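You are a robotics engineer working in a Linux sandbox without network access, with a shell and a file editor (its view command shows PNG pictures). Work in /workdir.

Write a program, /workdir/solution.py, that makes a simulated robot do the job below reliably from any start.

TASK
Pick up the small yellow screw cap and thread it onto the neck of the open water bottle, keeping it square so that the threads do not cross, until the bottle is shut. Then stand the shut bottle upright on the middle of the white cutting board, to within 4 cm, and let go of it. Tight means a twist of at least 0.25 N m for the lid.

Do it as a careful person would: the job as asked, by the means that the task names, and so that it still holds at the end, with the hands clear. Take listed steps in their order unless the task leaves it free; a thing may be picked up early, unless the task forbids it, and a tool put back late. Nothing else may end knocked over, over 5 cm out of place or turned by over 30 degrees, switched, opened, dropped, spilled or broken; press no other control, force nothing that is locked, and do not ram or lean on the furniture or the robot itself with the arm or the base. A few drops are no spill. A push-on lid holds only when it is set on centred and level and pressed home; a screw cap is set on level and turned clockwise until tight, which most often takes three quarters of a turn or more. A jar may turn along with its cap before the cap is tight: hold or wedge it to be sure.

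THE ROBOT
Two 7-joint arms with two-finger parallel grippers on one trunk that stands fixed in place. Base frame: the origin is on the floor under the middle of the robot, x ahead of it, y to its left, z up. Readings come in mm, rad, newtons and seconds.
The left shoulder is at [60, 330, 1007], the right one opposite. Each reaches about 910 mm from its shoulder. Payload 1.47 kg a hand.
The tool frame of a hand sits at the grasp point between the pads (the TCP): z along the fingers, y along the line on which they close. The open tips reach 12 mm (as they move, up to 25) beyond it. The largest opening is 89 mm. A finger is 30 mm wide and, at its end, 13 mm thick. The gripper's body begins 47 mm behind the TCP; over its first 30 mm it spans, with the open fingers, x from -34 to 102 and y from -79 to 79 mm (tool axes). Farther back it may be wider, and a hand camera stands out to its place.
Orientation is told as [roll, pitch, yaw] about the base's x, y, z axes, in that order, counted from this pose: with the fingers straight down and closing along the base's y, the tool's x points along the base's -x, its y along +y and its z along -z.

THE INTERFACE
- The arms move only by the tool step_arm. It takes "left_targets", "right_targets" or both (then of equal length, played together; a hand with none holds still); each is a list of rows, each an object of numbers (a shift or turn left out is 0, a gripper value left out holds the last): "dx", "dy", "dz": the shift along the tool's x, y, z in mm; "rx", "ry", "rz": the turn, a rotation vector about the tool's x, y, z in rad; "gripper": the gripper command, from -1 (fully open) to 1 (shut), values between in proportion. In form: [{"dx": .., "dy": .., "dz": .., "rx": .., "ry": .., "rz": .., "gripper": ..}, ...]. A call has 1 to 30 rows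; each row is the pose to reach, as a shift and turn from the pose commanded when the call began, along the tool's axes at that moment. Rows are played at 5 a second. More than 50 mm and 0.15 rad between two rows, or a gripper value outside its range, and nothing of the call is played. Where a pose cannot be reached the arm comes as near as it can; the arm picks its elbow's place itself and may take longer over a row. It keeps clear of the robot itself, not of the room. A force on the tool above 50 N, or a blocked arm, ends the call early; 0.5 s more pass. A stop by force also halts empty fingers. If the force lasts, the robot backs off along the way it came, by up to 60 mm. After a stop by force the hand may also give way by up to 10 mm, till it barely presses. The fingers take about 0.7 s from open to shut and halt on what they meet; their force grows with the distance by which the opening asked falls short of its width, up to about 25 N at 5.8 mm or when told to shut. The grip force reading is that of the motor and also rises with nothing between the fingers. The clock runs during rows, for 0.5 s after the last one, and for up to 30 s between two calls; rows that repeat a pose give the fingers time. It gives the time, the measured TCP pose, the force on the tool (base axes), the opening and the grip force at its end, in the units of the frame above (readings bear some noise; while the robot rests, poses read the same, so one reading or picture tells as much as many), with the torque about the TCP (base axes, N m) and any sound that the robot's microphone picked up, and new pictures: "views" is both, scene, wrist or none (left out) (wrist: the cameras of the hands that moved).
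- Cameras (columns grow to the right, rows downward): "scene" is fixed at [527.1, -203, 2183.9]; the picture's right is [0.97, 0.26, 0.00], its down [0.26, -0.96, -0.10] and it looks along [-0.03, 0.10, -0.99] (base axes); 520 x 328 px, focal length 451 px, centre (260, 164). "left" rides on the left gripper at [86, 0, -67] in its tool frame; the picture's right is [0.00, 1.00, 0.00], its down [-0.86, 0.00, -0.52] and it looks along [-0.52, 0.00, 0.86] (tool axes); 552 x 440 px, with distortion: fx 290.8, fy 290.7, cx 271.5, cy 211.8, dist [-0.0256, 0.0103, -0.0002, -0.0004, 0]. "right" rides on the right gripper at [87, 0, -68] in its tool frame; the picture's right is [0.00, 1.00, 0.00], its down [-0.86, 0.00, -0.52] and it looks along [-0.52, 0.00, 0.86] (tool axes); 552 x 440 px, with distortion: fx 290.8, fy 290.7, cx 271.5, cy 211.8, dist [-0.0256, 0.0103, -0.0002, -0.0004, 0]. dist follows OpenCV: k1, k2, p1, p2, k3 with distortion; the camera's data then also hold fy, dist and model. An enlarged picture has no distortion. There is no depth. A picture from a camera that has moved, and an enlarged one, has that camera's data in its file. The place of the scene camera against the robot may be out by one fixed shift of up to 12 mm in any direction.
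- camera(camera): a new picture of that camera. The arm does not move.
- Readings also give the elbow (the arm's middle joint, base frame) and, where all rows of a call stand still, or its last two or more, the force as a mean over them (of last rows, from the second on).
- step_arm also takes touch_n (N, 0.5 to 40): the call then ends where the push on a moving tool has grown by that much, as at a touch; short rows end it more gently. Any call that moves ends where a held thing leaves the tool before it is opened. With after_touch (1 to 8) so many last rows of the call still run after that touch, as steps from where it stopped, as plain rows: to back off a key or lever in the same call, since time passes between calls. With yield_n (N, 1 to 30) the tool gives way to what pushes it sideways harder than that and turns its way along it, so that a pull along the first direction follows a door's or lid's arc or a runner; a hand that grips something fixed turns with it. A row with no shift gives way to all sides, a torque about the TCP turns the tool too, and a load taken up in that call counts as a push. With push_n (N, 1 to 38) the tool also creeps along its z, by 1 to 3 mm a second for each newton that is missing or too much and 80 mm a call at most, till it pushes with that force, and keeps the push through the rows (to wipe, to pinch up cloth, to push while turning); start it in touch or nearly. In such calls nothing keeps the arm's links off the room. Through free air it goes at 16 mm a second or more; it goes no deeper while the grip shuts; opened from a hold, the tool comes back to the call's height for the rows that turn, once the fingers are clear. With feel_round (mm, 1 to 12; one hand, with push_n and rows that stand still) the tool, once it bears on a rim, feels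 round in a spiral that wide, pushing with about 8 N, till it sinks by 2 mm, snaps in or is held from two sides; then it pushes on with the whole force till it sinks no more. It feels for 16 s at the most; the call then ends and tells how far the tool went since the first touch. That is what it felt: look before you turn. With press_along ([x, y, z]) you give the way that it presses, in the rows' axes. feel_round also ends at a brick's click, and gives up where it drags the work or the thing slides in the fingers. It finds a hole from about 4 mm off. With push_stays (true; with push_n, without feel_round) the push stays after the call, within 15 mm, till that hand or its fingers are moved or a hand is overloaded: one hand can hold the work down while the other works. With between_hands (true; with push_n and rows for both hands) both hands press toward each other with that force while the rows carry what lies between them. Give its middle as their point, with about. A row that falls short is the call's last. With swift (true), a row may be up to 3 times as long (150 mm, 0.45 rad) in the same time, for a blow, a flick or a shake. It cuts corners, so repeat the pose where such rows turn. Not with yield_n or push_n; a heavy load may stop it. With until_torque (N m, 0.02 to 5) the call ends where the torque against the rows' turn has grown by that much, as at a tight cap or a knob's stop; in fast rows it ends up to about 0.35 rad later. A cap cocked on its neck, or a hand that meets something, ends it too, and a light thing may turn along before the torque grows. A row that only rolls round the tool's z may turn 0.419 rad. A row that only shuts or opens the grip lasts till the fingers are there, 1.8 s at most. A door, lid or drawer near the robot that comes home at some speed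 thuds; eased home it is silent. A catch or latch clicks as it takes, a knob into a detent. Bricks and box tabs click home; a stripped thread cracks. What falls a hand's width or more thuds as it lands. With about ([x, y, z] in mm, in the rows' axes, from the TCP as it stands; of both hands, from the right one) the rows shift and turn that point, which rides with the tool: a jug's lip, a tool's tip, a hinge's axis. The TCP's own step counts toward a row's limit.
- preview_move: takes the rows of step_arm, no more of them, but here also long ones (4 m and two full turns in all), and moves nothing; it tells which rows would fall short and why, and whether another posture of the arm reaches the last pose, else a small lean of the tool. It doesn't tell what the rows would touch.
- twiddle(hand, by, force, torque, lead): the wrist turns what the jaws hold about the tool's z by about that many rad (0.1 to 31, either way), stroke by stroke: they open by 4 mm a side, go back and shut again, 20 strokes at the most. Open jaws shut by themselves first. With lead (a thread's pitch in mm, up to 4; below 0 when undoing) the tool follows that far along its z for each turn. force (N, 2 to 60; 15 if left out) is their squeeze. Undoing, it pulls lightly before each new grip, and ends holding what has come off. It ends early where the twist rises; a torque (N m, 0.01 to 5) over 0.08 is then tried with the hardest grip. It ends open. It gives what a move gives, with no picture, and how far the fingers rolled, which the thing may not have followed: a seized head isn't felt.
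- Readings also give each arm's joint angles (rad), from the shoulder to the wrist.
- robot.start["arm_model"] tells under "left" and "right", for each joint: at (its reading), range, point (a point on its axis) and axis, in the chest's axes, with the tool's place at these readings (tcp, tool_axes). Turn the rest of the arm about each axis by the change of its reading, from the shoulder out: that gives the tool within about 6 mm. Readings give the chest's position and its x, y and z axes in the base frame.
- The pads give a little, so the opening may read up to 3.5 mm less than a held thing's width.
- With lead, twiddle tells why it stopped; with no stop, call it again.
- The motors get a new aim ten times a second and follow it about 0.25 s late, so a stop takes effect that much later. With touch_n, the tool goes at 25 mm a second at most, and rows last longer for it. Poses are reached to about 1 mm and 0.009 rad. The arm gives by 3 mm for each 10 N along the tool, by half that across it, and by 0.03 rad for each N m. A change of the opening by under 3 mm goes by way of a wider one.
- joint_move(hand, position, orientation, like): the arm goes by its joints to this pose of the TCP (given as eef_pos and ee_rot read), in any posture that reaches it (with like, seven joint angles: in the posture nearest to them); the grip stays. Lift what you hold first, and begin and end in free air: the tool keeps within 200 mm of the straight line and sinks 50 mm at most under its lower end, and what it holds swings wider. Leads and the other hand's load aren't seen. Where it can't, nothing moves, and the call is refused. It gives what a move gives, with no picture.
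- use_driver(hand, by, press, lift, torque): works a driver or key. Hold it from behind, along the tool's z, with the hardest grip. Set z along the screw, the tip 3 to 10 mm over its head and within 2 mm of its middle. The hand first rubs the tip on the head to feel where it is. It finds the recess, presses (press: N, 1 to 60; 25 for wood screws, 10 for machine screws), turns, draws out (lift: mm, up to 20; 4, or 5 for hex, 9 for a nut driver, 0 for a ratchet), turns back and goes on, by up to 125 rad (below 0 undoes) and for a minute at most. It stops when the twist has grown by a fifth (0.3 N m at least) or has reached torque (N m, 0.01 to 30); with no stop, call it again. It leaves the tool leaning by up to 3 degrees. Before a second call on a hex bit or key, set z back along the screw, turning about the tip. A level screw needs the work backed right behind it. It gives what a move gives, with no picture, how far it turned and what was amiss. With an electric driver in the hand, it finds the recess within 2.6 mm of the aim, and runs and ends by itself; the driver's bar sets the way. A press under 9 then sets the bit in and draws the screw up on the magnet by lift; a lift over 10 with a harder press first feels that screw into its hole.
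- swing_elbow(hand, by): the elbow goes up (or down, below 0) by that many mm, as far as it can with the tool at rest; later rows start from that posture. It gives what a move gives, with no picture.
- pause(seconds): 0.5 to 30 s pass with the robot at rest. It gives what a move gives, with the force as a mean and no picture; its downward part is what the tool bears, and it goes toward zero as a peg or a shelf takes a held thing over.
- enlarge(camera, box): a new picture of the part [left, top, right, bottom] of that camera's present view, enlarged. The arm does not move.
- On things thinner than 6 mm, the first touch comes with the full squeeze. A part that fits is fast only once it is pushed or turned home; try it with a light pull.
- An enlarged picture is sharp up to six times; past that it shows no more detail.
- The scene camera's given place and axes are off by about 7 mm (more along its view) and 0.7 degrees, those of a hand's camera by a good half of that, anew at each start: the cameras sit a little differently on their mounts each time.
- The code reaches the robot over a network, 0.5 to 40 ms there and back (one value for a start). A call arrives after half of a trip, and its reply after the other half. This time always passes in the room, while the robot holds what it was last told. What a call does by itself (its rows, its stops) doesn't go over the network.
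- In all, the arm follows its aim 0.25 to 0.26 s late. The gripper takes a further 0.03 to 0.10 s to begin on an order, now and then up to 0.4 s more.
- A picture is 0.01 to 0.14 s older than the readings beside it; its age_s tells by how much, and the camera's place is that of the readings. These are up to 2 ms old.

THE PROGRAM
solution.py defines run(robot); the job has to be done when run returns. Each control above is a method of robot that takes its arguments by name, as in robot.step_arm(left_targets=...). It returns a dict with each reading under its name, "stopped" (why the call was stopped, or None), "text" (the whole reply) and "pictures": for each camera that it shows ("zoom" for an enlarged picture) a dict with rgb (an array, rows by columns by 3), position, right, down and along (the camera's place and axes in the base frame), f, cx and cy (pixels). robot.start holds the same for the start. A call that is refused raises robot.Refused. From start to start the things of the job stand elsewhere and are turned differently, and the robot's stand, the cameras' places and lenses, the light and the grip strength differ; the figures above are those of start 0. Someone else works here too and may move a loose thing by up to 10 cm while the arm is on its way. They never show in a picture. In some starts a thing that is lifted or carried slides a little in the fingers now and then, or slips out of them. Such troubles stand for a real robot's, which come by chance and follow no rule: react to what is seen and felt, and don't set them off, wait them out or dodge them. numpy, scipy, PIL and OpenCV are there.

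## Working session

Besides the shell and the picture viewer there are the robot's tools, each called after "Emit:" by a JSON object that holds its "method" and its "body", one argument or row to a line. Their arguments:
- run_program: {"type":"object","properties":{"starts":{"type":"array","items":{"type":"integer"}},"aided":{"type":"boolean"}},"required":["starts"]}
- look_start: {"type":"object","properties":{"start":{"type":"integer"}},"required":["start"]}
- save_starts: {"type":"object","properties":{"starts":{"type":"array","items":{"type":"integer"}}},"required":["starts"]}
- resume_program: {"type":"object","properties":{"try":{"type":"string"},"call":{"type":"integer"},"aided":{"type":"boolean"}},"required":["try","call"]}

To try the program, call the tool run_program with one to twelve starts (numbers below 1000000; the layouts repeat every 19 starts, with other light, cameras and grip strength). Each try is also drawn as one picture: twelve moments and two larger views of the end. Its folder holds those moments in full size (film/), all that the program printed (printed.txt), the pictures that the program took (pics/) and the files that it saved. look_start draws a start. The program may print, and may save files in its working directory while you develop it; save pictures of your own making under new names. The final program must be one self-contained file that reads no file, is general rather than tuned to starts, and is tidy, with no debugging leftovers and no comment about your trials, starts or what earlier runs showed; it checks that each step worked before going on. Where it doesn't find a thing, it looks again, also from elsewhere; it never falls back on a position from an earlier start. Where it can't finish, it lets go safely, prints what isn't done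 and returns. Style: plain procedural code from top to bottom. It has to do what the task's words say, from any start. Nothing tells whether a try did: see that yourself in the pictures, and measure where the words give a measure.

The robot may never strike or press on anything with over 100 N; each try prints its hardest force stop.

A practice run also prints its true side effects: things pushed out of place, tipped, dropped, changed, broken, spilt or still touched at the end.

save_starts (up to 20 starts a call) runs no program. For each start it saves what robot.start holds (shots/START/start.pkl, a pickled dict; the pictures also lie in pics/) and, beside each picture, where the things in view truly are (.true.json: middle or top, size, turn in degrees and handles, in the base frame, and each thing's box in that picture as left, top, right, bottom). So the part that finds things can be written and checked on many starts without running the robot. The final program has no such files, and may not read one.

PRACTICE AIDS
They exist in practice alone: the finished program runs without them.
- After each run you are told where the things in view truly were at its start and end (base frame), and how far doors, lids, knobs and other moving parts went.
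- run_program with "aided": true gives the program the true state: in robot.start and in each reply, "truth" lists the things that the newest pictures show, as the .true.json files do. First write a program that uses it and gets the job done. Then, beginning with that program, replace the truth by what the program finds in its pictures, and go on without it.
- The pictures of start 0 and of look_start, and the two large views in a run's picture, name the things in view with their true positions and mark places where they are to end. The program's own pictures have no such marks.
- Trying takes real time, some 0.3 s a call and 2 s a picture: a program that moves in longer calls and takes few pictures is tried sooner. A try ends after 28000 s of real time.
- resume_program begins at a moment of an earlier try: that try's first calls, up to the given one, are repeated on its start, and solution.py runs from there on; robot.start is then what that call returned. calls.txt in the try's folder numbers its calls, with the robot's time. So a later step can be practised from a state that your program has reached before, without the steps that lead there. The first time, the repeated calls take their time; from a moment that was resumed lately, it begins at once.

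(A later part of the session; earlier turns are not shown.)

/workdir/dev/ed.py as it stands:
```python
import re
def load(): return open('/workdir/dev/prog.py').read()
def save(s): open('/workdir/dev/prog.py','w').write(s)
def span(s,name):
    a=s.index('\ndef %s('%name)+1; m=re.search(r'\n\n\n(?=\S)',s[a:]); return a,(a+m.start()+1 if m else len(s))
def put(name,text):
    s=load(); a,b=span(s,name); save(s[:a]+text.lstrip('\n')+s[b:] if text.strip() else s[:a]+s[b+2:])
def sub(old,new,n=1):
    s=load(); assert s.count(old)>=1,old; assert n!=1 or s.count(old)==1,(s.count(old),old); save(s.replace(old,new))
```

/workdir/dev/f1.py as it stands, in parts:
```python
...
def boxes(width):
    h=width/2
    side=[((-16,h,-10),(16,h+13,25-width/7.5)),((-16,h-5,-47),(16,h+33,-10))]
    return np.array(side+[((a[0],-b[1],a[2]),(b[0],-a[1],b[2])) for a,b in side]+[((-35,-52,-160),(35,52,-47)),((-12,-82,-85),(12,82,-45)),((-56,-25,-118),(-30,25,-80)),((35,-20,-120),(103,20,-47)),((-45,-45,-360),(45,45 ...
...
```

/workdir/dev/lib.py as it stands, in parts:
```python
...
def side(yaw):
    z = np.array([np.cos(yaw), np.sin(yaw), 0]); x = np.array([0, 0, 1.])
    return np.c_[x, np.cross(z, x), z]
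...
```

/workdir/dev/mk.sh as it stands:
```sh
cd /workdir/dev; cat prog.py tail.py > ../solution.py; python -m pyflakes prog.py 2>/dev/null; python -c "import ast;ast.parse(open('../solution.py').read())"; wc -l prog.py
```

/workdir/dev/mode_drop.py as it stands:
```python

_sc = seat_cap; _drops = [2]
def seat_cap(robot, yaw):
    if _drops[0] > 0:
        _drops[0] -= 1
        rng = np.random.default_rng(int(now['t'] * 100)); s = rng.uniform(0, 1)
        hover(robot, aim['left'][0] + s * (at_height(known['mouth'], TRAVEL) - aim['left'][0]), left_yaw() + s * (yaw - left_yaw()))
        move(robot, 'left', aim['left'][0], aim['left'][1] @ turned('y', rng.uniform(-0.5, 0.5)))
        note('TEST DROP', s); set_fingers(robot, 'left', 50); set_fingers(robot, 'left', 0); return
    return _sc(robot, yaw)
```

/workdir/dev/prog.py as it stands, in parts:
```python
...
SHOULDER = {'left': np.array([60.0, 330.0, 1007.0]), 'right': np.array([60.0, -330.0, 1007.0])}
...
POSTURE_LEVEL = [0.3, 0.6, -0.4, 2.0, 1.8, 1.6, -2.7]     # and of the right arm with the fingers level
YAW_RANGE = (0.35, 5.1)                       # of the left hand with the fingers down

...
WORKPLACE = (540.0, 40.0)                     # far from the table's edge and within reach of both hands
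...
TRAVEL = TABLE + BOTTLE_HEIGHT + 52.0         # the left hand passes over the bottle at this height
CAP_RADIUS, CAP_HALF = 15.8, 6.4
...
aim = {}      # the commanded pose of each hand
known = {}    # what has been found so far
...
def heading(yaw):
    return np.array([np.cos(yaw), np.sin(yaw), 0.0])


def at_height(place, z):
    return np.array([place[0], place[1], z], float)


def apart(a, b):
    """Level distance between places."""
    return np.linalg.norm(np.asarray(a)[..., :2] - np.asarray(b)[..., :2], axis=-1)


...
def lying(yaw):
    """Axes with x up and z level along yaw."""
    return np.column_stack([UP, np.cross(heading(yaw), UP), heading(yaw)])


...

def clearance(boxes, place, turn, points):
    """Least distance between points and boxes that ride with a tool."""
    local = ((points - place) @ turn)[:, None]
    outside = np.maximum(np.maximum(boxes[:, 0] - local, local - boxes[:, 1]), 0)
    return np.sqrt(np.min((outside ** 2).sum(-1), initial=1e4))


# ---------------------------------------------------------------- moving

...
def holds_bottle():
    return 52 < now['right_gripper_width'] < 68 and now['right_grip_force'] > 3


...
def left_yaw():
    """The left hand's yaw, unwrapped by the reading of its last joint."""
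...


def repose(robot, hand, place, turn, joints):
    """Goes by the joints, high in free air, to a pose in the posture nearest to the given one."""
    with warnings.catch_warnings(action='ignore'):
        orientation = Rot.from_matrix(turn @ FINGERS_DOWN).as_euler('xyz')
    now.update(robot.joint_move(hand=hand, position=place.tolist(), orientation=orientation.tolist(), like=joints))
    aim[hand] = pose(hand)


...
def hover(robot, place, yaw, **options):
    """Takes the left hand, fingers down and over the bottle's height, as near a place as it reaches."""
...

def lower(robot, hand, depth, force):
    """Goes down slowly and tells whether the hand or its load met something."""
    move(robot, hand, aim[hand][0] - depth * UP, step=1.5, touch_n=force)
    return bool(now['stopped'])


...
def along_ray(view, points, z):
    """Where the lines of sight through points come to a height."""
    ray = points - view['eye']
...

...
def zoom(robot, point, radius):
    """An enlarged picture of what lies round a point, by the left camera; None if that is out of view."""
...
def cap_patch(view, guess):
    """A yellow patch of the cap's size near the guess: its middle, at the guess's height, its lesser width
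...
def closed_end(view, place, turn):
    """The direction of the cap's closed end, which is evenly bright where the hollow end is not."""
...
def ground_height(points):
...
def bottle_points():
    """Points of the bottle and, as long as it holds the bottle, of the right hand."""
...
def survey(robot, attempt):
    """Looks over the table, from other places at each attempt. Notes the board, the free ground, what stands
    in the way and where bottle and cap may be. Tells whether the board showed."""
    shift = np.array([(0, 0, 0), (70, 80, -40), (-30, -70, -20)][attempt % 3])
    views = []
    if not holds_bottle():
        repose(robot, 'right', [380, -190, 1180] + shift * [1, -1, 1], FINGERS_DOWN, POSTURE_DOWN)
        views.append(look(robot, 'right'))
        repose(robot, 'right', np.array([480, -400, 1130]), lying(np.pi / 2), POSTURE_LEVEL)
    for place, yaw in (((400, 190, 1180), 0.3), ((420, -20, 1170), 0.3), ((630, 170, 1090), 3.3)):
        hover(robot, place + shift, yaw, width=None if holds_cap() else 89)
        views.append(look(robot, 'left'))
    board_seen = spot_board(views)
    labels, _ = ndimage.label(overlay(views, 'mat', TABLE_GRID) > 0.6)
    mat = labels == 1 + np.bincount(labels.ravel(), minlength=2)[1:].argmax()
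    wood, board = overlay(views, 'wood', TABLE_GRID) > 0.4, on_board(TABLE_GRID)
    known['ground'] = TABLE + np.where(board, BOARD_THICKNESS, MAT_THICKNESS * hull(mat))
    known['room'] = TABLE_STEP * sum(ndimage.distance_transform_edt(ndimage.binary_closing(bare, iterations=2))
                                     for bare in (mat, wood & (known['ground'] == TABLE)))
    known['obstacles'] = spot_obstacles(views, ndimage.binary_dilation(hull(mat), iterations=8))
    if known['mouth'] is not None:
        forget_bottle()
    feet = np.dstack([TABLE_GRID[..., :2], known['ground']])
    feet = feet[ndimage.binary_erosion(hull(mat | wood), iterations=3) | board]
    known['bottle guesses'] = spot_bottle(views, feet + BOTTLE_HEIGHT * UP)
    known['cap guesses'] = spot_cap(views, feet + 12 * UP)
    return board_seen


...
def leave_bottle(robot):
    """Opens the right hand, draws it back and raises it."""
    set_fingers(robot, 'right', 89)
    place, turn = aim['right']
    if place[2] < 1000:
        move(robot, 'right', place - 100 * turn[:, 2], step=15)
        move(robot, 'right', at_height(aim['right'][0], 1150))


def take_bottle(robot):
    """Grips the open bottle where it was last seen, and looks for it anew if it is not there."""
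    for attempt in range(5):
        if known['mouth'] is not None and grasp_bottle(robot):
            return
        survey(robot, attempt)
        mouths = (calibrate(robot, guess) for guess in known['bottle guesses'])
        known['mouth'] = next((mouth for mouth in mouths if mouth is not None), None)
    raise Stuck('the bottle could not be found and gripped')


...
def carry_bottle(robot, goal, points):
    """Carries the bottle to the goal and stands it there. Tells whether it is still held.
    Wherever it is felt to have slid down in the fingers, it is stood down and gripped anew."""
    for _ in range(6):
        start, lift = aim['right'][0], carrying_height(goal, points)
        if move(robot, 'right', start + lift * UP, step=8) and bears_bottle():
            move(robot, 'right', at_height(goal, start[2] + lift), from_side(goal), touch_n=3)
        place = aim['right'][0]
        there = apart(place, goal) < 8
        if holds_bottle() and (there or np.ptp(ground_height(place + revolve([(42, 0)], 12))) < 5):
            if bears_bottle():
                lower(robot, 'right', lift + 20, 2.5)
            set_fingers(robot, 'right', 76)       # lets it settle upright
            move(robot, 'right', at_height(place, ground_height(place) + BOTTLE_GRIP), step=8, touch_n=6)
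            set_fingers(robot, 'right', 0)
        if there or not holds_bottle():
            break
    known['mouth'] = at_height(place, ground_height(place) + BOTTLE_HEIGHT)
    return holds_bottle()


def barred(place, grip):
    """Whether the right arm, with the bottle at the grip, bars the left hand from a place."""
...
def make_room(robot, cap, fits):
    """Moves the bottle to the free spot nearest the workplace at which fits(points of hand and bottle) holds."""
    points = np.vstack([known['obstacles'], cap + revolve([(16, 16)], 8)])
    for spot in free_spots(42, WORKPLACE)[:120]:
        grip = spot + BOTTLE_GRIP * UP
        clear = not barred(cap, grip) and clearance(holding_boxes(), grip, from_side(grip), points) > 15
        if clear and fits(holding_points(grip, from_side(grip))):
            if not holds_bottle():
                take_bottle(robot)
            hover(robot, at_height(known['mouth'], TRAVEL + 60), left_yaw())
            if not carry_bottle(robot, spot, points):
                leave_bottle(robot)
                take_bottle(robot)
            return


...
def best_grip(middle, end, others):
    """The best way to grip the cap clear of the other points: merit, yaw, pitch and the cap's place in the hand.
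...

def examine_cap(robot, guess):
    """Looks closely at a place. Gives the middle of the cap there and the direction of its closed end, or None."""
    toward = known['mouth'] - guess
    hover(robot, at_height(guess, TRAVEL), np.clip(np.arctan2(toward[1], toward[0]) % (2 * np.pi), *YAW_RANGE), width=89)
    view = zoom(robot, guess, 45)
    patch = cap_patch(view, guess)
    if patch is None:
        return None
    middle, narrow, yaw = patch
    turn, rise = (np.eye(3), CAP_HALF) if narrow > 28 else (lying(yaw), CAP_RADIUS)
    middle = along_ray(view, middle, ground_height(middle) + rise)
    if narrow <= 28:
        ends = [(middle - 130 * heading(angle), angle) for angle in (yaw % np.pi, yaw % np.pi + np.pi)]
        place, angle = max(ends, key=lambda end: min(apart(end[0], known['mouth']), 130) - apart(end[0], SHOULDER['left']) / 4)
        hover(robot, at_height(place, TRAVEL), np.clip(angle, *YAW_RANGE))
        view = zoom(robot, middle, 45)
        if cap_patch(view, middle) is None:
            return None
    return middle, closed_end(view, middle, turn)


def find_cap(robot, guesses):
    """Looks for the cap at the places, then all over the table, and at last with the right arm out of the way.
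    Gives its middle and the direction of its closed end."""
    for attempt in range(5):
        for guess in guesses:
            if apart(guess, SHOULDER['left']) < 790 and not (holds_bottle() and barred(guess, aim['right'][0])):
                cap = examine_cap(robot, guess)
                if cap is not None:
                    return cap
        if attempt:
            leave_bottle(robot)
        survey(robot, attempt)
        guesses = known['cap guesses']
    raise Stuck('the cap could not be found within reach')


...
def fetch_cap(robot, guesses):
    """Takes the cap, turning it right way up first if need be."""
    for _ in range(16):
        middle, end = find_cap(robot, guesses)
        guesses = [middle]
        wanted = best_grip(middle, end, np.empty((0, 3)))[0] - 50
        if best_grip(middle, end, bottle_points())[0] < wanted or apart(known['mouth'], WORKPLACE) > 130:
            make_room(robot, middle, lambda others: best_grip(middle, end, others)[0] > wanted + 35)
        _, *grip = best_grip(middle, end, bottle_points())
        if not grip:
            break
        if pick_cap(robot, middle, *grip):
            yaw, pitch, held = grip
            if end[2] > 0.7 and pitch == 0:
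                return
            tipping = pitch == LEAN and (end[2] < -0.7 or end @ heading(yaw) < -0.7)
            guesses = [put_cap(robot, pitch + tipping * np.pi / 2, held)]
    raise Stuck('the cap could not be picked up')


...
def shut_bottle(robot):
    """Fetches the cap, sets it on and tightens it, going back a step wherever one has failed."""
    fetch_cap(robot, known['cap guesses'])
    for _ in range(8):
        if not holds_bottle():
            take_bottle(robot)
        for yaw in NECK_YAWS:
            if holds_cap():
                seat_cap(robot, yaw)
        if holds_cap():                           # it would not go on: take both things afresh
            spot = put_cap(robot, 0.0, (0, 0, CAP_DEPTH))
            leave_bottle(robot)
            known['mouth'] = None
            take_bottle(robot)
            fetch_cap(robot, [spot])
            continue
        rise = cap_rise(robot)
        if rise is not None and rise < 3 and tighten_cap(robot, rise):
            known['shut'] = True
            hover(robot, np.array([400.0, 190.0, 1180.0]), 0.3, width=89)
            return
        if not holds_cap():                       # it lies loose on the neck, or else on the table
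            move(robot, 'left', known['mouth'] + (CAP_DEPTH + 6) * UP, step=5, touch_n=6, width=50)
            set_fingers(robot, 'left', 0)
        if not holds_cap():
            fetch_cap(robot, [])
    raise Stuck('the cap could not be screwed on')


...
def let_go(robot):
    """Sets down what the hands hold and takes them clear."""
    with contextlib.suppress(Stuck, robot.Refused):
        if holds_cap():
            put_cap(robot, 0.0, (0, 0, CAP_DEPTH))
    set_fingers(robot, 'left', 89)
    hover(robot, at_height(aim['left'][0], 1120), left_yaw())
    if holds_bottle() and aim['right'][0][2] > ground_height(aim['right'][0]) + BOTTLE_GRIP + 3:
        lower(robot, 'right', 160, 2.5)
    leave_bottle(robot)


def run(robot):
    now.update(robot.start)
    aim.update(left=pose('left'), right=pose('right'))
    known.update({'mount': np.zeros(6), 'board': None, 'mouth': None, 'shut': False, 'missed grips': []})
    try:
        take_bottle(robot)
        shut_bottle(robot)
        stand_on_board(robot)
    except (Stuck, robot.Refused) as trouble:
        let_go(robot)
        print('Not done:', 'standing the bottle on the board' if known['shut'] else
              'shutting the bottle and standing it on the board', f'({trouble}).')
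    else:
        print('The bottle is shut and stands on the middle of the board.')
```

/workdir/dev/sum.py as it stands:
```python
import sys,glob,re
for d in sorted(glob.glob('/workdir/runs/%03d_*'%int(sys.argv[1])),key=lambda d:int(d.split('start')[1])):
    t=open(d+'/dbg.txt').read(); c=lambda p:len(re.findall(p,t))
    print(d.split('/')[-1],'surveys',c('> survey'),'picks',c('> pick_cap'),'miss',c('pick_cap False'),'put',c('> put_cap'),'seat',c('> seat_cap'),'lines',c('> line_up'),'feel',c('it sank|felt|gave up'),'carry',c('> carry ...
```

```bash
cd /workdir/dev; python - <<'E'
from ed import *
sub('''YAW_RANGE = (0.35, 5.1)  ''','''PARKING = np.array([400.0, 400.0, 1150.0])    # of the left hand, clear of the right arm
YAW_RANGE = (0.35, 5.1)  ''')
put('clearance','''
def clearance(boxes, place, turn, points):
    """Least distance between points and boxes that ride with a tool; below 0 by the number of points inside."""
    local = ((points - place) @ turn)[:, None]
    outside = np.maximum(np.maximum(boxes[:, 0] - local, local - boxes[:, 1]), 0)
    gaps = np.sqrt((outside ** 2).sum(-1))
    return np.min(gaps, initial=100) - 5 * np.sum(gaps == 0)
''')
sub('''def lower(robot, hand, depth, force):''','''def park(robot):
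    hover(robot, PARKING, left_yaw())


def lower(robot, hand, depth, force):''')
sub('''def repose(robot,''','''def usable(yaw):
    """The nearest yaw that the left hand can take."""
    middle = np.mean(YAW_RANGE)
    return np.clip(middle + (yaw - middle + np.pi) % (2 * np.pi) - np.pi, *YAW_RANGE)


def repose(robot,''')
sub('''    if not holds_bottle():
        repose(robot, 'right', [380''','''    if not holds_bottle():
        park(robot)
        repose(robot, 'right', [380''')
sub('''    """Opens the right hand, draws it back and raises it."""
''','''    """Opens the right hand, draws it back and raises it."""
    park(robot)
''')
sub('''    for _ in range(6):
        start, lift''','''    park(robot)
    for _ in range(6):
        start, lift''')
sub('''            hover(robot, at_height(known['mouth'], TRAVEL + 60), left_yaw())
''','')
sub('''            hover(robot, np.array([400.0, 190.0, 1180.0]), 0.3, width=89)
''','')
sub('''    hover(robot, at_height(aim['left'][0], 1120), left_yaw())
    if holds_bottle() and''','''    if holds_bottle() and''')
put('examine_cap','''
def examine_cap(robot, guess):
    """Looks closely at a place, from its most open side first. Gives the middle of the cap there and the
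    direction of its closed end, or None."""
    points = np.vstack([known['obstacles'], bottle_points()])
    toward = (points - guess).T @ np.exp(-apart(points, guess) / 25)
    for swing, back in ((0, 0), (0.5, 60), (-1.5, 30)):
        yaw = usable(np.arctan2(toward[1], toward[0]) + swing)
        hover(robot, at_height(guess, TRAVEL) - back * heading(yaw), yaw, width=89)
        view = zoom(robot, guess, 45)
        patch = cap_patch(view, guess)
        if patch is not None:
            break
    else:
        return None
    middle, narrow, yaw = patch
    turn, rise = (np.eye(3), CAP_HALF) if narrow > 28 else (lying(yaw), CAP_RADIUS)
    middle = along_ray(view, middle, ground_height(middle) + rise)
    if narrow <= 28:                              # it lies on its side: look at one of its ends
        sides = [(middle - 130 * heading(angle), angle) for angle in (yaw, yaw + np.pi)]
        place, angle = max(sides, key=lambda side: min(apart(side[0], known['mouth']), 130)
                           - apart(side[0], SHOULDER['left']) / 4)
        hover(robot, at_height(place, TRAVEL), usable(angle))
        view = zoom(robot, middle, 45) or view
    return middle, closed_end(view, middle, turn)
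''')
sub('''            if apart(guess, SHOULDER['left']) < 790 and not (holds_bottle() and barred(guess, aim['right'][0])):
''','''            possible = apart(guess, SHOULDER['left']) < 790 and apart(guess, known['mouth']) > 34
            if possible and not (holds_bottle() and barred(guess, aim['right'][0])):
''')
sub('''        if best_grip(middle, end, bottle_points())[0] < wanted or apart(known['mouth'], WORKPLACE) > 130:
''','''        awkward = not known['moved'] and apart(known['mouth'], WORKPLACE) > 130
        if awkward or best_grip(middle, end, bottle_points())[0] < wanted:
''')
sub('''                take_bottle(robot)
            return
''','''                take_bottle(robot)
            known['moved'] = True
            return
''')
sub("'shut': False, ","'moved': False, 'shut': False, ")
E
sh mk.sh; cat mode_drop.py >> ../solution.py; sed -n '/^def best_grip/,/^def examine/p' prog.py
```

```text
997 prog.py
def best_grip(middle, end, others):
    """The best way to grip the cap clear of the other points: merit, yaw, pitch and the cap's place in the hand.
    A cap that is right way up is best taken level. Otherwise the hand leans, with the closed end toward
    the camera, so that it can tip the cap by a quarter turn."""
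    if abs(end[2]) > 0.7:
        leans = [(0.0, (0, 0, CAP_DEPTH)), (LEAN, (3, 0, 25)), (-LEAN, (-3, 0, 25))]
        leans = leans if end[2] > 0 else [leans[1], leans[0], leans[2]]
        options = [(rank, yaw, *lean) for rank, lean in enumerate(leans) for yaw in np.arange(*YAW_RANGE, 0.2)]
    else:
        yaw = np.arctan2(-end[1], -end[0])
        leans = [(LEAN, (-11, 0, 21.3)), (0.0, (0, 0, 14)), (-LEAN, (11, 0, 21.3))]
        options = [(rank + 3 * flip, (yaw + np.pi * flip) % (2 * np.pi), *lean)
                   for rank, lean in enumerate(leans) for flip in (0, 1)]
    missed = [(yaw, pitch) for place, yaw, pitch in known['missed grips'] if apart(place, middle) < 10]
    distance = apart(known['obstacles'], middle)
    loose = known['obstacles'][(distance > 40) & (distance < 260)]
    best = (-np.inf,)
    for rank, yaw, pitch, held in options:
        turn = from_above(yaw, pitch)
        place = middle - turn @ held
        if YAW_RANGE[0] - 0.3 < yaw < YAW_RANGE[1] + 0.2 and in_reach('left', at_height(place, TRAVEL), turn):
            sure, likely = (min(clearance(hand_boxes(50), place + rise * UP, turn, points) for rise in (0, 50, 100))
                            for points in (others, loose))
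            merit = min(sure, likely, 35) + (100 * (6 - rank) if likely > 8 else -rank)
            merit -= 250 * sum(abs(yaw - tried) < 0.7 and pitch == lean for tried, lean in missed)
            if sure > 12 and merit > best[0]:
                best = merit, yaw, pitch, held
    return best


def examine_cap(robot, guess):
```

Emit:
{"method": "run_program", "body": {
  "starts": [110,111,116,117,118,119,120,121,122,123,124,125],
  "aided": true
}}

```text
start 110: the program ran to its end; ended at 559 s after 210 calls; force stops 0; side effects: bottle/cap was dropped, not set down; picture: runs/026_start110/film.png
truly, at the start (base frame, mm): water bottle middle [444.0, 114.0, 848.0], turned 35.0 degrees; board top [612.0, -278.0, 751.0], turned -4.0 degrees
truly, at the end (base frame, mm): water bottle middle [611.0, -274.0, 857.0], turned 27.0 degrees; board top [612.0, -278.0, 751.0], turned -4.0 degrees; lid middle [611.0, -274.0, 961.0], turned 83.0 degrees; part-peeled melon middle [684.0, 155.0, 794.0], turned 157.0 degrees; data lead plug middle [606.0, 345.0, 745.0], turned -179.0 degrees; tool rest middle [691.0, -29.0, 761.0], turned -179.0 degrees; power lead plug middle [623.0, 368.0, 745.0], turned 157.0 degrees; red lead middle [585.0, 380.0, 745.0]; lead sleeve middle [545.0, 383.0, 745.0], turned -177.0 degrees; plastic board middle [612.0, -278.0, 745.0], turned -4.0 degrees
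The bottle is shut and stands on the middle of the board.

start 111: the program ran to its end; ended at 438 s after 172 calls; force stops 0; side effects: bottle/cap was dropped, not set down; picture: runs/026_start111/film.png
truly, at the start (base frame, mm): water bottle middle [440.0, 260.0, 848.0], turned -64.0 degrees; board top [647.0, -211.0, 751.0], turned 163.0 degrees
truly, at the end (base frame, mm): water bottle middle [652.0, -212.0, 857.0], turned -79.0 degrees; board top [647.0, -211.0, 751.0], turned 163.0 degrees; lid middle [652.0, -212.0, 961.0], turned -35.0 degrees; part-peeled melon middle [734.0, 205.0, 794.0], turned 157.0 degrees; tool rest middle [741.0, 21.0, 761.0], turned -179.0 degrees; data lead plug middle [656.0, 395.0, 745.0], turned -179.0 degrees; power lead plug middle [673.0, 418.0, 745.0], turned 157.0 degrees; red lead middle [635.0, 430.0, 745.0]; lead sleeve middle [595.0, 433.0, 745.0], turned -177.0 degrees
The bottle is shut and stands on the middle of the board.

start 116: the program ran to its end; ended at 506 s after 190 calls; force stops 0; side effects: bottle/cap was dropped, not set down; picture: runs/026_start116/film.png
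truly, at the start (base frame, mm): water bottle middle [468.0, 145.0, 848.0], turned -97.0 degrees; board top [734.0, -250.0, 751.0], turned 165.0 degrees; lid middle [550.0, 100.0, 748.0], turned 180.0 degrees
truly, at the end (base frame, mm): water bottle middle [731.0, -252.0, 857.0], turned -129.0 degrees; board top [734.0, -250.0, 751.0], turned 165.0 degrees; part-peeled melon middle [684.0, 155.0, 794.0], turned 157.0 degrees; lid middle [731.0, -252.0, 961.0], turned 7.0 degrees; data lead plug middle [606.0, 345.0, 745.0], turned -179.0 degrees; tool rest middle [691.0, -29.0, 761.0], turned -179.0 degrees; power lead plug middle [623.0, 368.0, 745.0], turned 157.0 degrees; red lead middle [585.0, 380.0, 745.0]; lead sleeve middle [545.0, 383.0, 745.0], turned -177.0 degrees
The bottle is shut and stands on the middle of the board.

start 117: the program ran to its end; ended at 559 s after 205 calls; force stops 0; side effects: none; picture: runs/026_start117/film.png
truly, at the start (base frame, mm): water bottle middle [446.0, -193.0, 846.0], turned -164.0 degrees; board top [630.0, -250.0, 752.0], turned -90.0 degrees; plastic board middle [630.0, -250.0, 746.0], turned -90.0 degrees; lid middle [600.0, 100.0, 748.0], turned 180.0 degrees
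truly, at the end (base frame, mm): water bottle middle [631.0, -237.0, 858.0], turned -176.0 degrees; board top [630.0, -250.0, 752.0], turned -90.0 degrees; lid middle [631.0, -238.0, 962.0], turned -28.0 degrees; part-peeled melon middle [734.0, 155.0, 794.0], turned 157.0 degrees; data lead plug middle [656.0, 345.0, 745.0], turned -179.0 degrees; power lead plug middle [673.0, 368.0, 745.0], turned 157.0 degrees; red lead middle [635.0, 380.0, 745.0]; tool rest middle [741.0, -29.0, 761.0], turned -179.0 degrees; lead sleeve middle [595.0, 383.0, 745.0], turned -177.0 degrees; plastic board middle [630.0, -250.0, 746.0], turned -90.0 degrees
The bottle is shut and stands on the middle of the board.

start 118: the program ran to its end; ended at 529 s after 206 calls; force stops 0; side effects: none; picture: runs/026_start118/film.png
truly, at the start (base frame, mm): water bottle middle [466.0, 245.0, 848.0], turned 103.0 degrees; board top [720.0, -169.0, 751.0], turned 180.0 degrees
truly, at the end (base frame, mm): water bottle middle [722.0, -166.0, 857.0], turned 82.0 degrees; board top [720.0, -170.0, 751.0], turned 180.0 degrees; part-peeled melon middle [734.0, 205.0, 794.0], turned 157.0 degrees; lid middle [722.0, -166.0, 961.0], turned -143.0 degrees; tool rest middle [741.0, 21.0, 761.0], turned -179.0 degrees; data lead plug middle [656.0, 395.0, 745.0], turned -179.0 degrees; power lead plug middle [673.0, 418.0, 745.0], turned 157.0 degrees; red lead middle [635.0, 430.0, 745.0]; lead sleeve middle [595.0, 433.0, 745.0], turned -177.0 degrees
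The bottle is shut and stands on the middle of the board.

start 119: the program ran to its end; ended at 587 s after 238 calls; force stops 0; side effects: bottle/cap on the floor; bottle/cap was dropped, not set down; picture: runs/026_start119/film.png
truly, at the start (base frame, mm): water bottle middle [498.0, 76.0, 848.0], turned 150.0 degrees; board top [689.0, -255.0, 751.0], turned -179.0 degrees; lid middle [600.0, 100.0, 748.0], turned 180.0 degrees
truly, at the end (base frame, mm): water bottle middle [460.0, -1.0, 848.0], turned 150.0 degrees; board top [689.0, -255.0, 751.0], turned -179.0 degrees; lead sleeve middle [595.0, 383.0, 745.0], turned -177.0 degrees
Not done: shutting the bottle and standing it on the board (the cap could not be found within reach).

start 120: the program ran to its end; ended at 986 s after 400 calls; force stops 0; side effects: none; picture: runs/026_start120/film.png
truly, at the start (base frame, mm): water bottle middle [542.0, 179.0, 848.0], turned 8.0 degrees; board top [539.0, -265.0, 751.0], turned -175.0 degrees
truly, at the end (base frame, mm): water bottle middle [540.0, -263.0, 857.0], turned 11.0 degrees; board top [539.0, -265.0, 751.0], turned -175.0 degrees; lid middle [540.0, -263.0, 961.0], turned 129.0 degrees; part-peeled melon middle [749.0, 157.0, 794.0], turned 153.0 degrees; data lead plug middle [656.0, 345.0, 745.0], turned -179.0 degrees; power lead plug middle [673.0, 368.0, 745.0], turned 157.0 degrees; red lead middle [635.0, 380.0, 745.0]; tool rest middle [741.0, -29.0, 761.0], turned -179.0 degrees; lead sleeve middle [595.0, 383.0, 745.0], turned -177.0 degrees; plastic board middle [539.0, -265.0, 745.0], turned -175.0 degrees
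The bottle is shut and stands on the middle of the board.

start 121: the program ran to its end; ended at 447 s after 180 calls; force stops 0; side effects: bottle/cap was dropped, not set down; picture: runs/026_start121/film.png
truly, at the start (base frame, mm): water bottle middle [501.0, 118.0, 848.0], turned -14.0 degrees; board top [701.0, -168.0, 751.0], turned 161.0 degrees
truly, at the end (base frame, mm): water bottle middle [701.0, -166.0, 857.0], turned -35.0 degrees; board top [701.0, -168.0, 751.0], turned 161.0 degrees; part-peeled melon middle [784.0, 255.0, 794.0], turned 157.0 degrees; lid middle [701.0, -166.0, 961.0], turned -35.0 degrees; tool rest middle [791.0, 71.0, 761.0], turned -179.0 degrees; data lead plug middle [706.0, 445.0, 745.0], turned -179.0 degrees
The bottle is shut and stands on the middle of the board.

start 122: the program ran to its end; ended at 580 s after 220 calls; force stops 0; side effects: bottle/cap was dropped, not set down; picture: runs/026_start122/film.png
truly, at the start (base frame, mm): water bottle middle [576.0, 149.0, 848.0], turned 8.0 degrees; board top [672.0, -171.0, 751.0], turned 166.0 degrees; lid middle [650.0, 200.0, 748.0], turned -180.0 degrees
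truly, at the end (base frame, mm): water bottle middle [668.0, -167.0, 857.0], turned -1.0 degrees; board top [672.0, -171.0, 751.0], turned 166.0 degrees; lid middle [668.0, -167.0, 961.0], turned -127.0 degrees; part-peeled melon middle [784.0, 255.0, 794.0], turned 157.0 degrees; tool rest middle [791.0, 72.0, 761.0], turned -179.0 degrees; data lead plug middle [706.0, 445.0, 745.0], turned -179.0 degrees
The bottle is shut and stands on the middle of the board.

start 123: the program ran to its end; ended at 400 s after 180 calls; force stops 0; side effects: bottle/cap on the floor; picture: runs/026_start123/film.png
truly, at the start (base frame, mm): water bottle middle [426.0, -59.0, 846.0], turned -15.0 degrees; board top [630.0, -200.0, 752.0], turned -90.0 degrees; plastic board middle [630.0, -200.0, 746.0], turned -90.0 degrees
truly, at the end (base frame, mm): water bottle middle [539.0, 50.0, 848.0], turned -14.0 degrees; board top [630.0, -200.0, 752.0], turned -90.0 degrees
Not done: shutting the bottle and standing it on the board (the cap could not be found within reach).

start 124: the program ran to its end; ended at 565 s after 221 calls; force stops 0; side effects: bottle/cap was dropped, not set down; picture: runs/026_start124/film.png
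truly, at the start (base frame, mm): water bottle middle [501.0, 115.0, 848.0], turned 103.0 degrees; board top [559.0, -225.0, 751.0], turned -170.0 degrees; plastic board middle [559.0, -225.0, 745.0], turned -170.0 degrees
truly, at the end (base frame, mm): water bottle middle [560.0, -220.0, 857.0], turned 104.0 degrees; board top [559.0, -225.0, 751.0], turned -170.0 degrees; lid middle [560.0, -220.0, 961.0], turned 175.0 degrees; part-peeled melon middle [734.0, 205.0, 794.0], turned 157.0 degrees; tool rest middle [741.0, 21.0, 761.0], turned -179.0 degrees; data lead plug middle [656.0, 395.0, 745.0], turned -179.0 degrees; power lead plug middle [673.0, 418.0, 745.0], turned 157.0 degrees; plastic board middle [559.0, -225.0, 745.0], turned -170.0 degrees; red lead middle [635.0, 430.0, 745.0]; lead sleeve middle [595.0, 433.0, 745.0], turned -177.0 degrees
The bottle is shut and stands on the middle of the board.

start 125: the program ran to its end; ended at 613 s after 244 calls; force stops 0; side effects: bottle/cap was dropped, not set down; picture: runs/026_start125/film.png
truly, at the start (base frame, mm): water bottle middle [481.0, 163.0, 848.0], turned 102.0 degrees; board top [506.0, -214.0, 751.0], turned 2.0 degrees; plastic board middle [506.0, -214.0, 745.0], turned 2.0 degrees; lid middle [650.0, 150.0, 748.0], turned 180.0 degrees
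truly, at the end (base frame, mm): water bottle middle [504.0, -201.0, 857.0], turned 106.0 degrees; board top [506.0, -214.0, 751.0], turned 2.0 degrees; lid middle [504.0, -201.0, 961.0], turned -148.0 degrees; part-peeled melon middle [784.0, 205.0, 794.0], turned 157.0 degrees; tool rest middle [791.0, 21.0, 761.0], turned -179.0 degrees; data lead plug middle [706.0, 395.0, 745.0], turned -179.0 degrees; plastic board middle [506.0, -214.0, 745.0], turned 2.0 degrees; lead sleeve middle [645.0, 433.0, 745.0], turned -177.0 degrees; power lead plug middle [723.0, 418.0, 745.0], turned 157.0 degrees; red lead middle [685.0, 430.0, 745.0]
The bottle is shut and stands on the middle of the board.
```

```bash
cd /workdir/dev; python sum.py 26
```

```text
026_start110 surveys 4 picks 6 miss 0 put 3 seat 1 lines 3 feel 0 carry 3 legs 3 grasp 1 short 1 left tool 0 | The bottle is shut and stands on the middle of the board.  end t 558.5
026_start111 surveys 4 picks 4 miss 0 put 1 seat 1 lines 3 feel 0 carry 3 legs 3 grasp 1 short 0 left tool 0 | The bottle is shut and stands on the middle of the board.  end t 437.8
026_start116 surveys 4 picks 5 miss 0 put 2 seat 1 lines 3 feel 0 carry 3 legs 3 grasp 1 short 0 left tool 0 | The bottle is shut and stands on the middle of the board.  end t 505.5
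026_start117 surveys 4 picks 6 miss 0 put 3 seat 1 lines 3 feel 0 carry 3 legs 4 grasp 1 short 0 left tool 2 | The bottle is shut and stands on the middle of the board.  end t 559.0
026_start118 surveys 4 picks 6 miss 0 put 3 seat 1 lines 3 feel 0 carry 3 legs 4 grasp 1 short 0 left tool 2 | The bottle is shut and stands on the middle of the board.  end t 528.9
026_start119 surveys 8 picks 3 miss 0 put 1 seat 0 lines 0 feel 0 carry 2 legs 2 grasp 1 short 0 left tool 1 | Not done: shutting the bottle and standing it on the board (the cap co  end t 586.9
026_start120 surveys 7 picks 16 miss 11 put 3 seat 4 lines 6 feel 0 carry 3 legs 3 grasp 3 short 0 left tool 0 | The bottle is shut and stands on the middle of the board.  end t 985.8
026_start121 surveys 4 picks 5 miss 0 put 2 seat 1 lines 3 feel 0 carry 2 legs 2 grasp 1 short 0 left tool 0 | The bottle is shut and stands on the middle of the board.  end t 446.7
026_start122 surveys 4 picks 7 miss 0 put 4 seat 1 lines 3 feel 0 carry 2 legs 2 grasp 1 short 0 left tool 0 | The bottle is shut and stands on the middle of the board.  end t 579.6
026_start123 surveys 6 picks 1 miss 0 put 0 seat 0 lines 0 feel 0 carry 1 legs 2 grasp 1 short 0 left tool 0 | Not done: shutting the bottle and standing it on the board (the cap co  end t 399.5
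026_start124 surveys 4 picks 7 miss 0 put 4 seat 1 lines 3 feel 0 carry 2 legs 2 grasp 1 short 1 left tool 0 | The bottle is shut and stands on the middle of the board.  end t 564.6
026_start125 surveys 5 picks 8 miss 1 put 4 seat 1 lines 3 feel 0 carry 3 legs 3 grasp 1 short 0 left tool 2 | The bottle is shut and stands on the middle of the board.  end t 612.9
```

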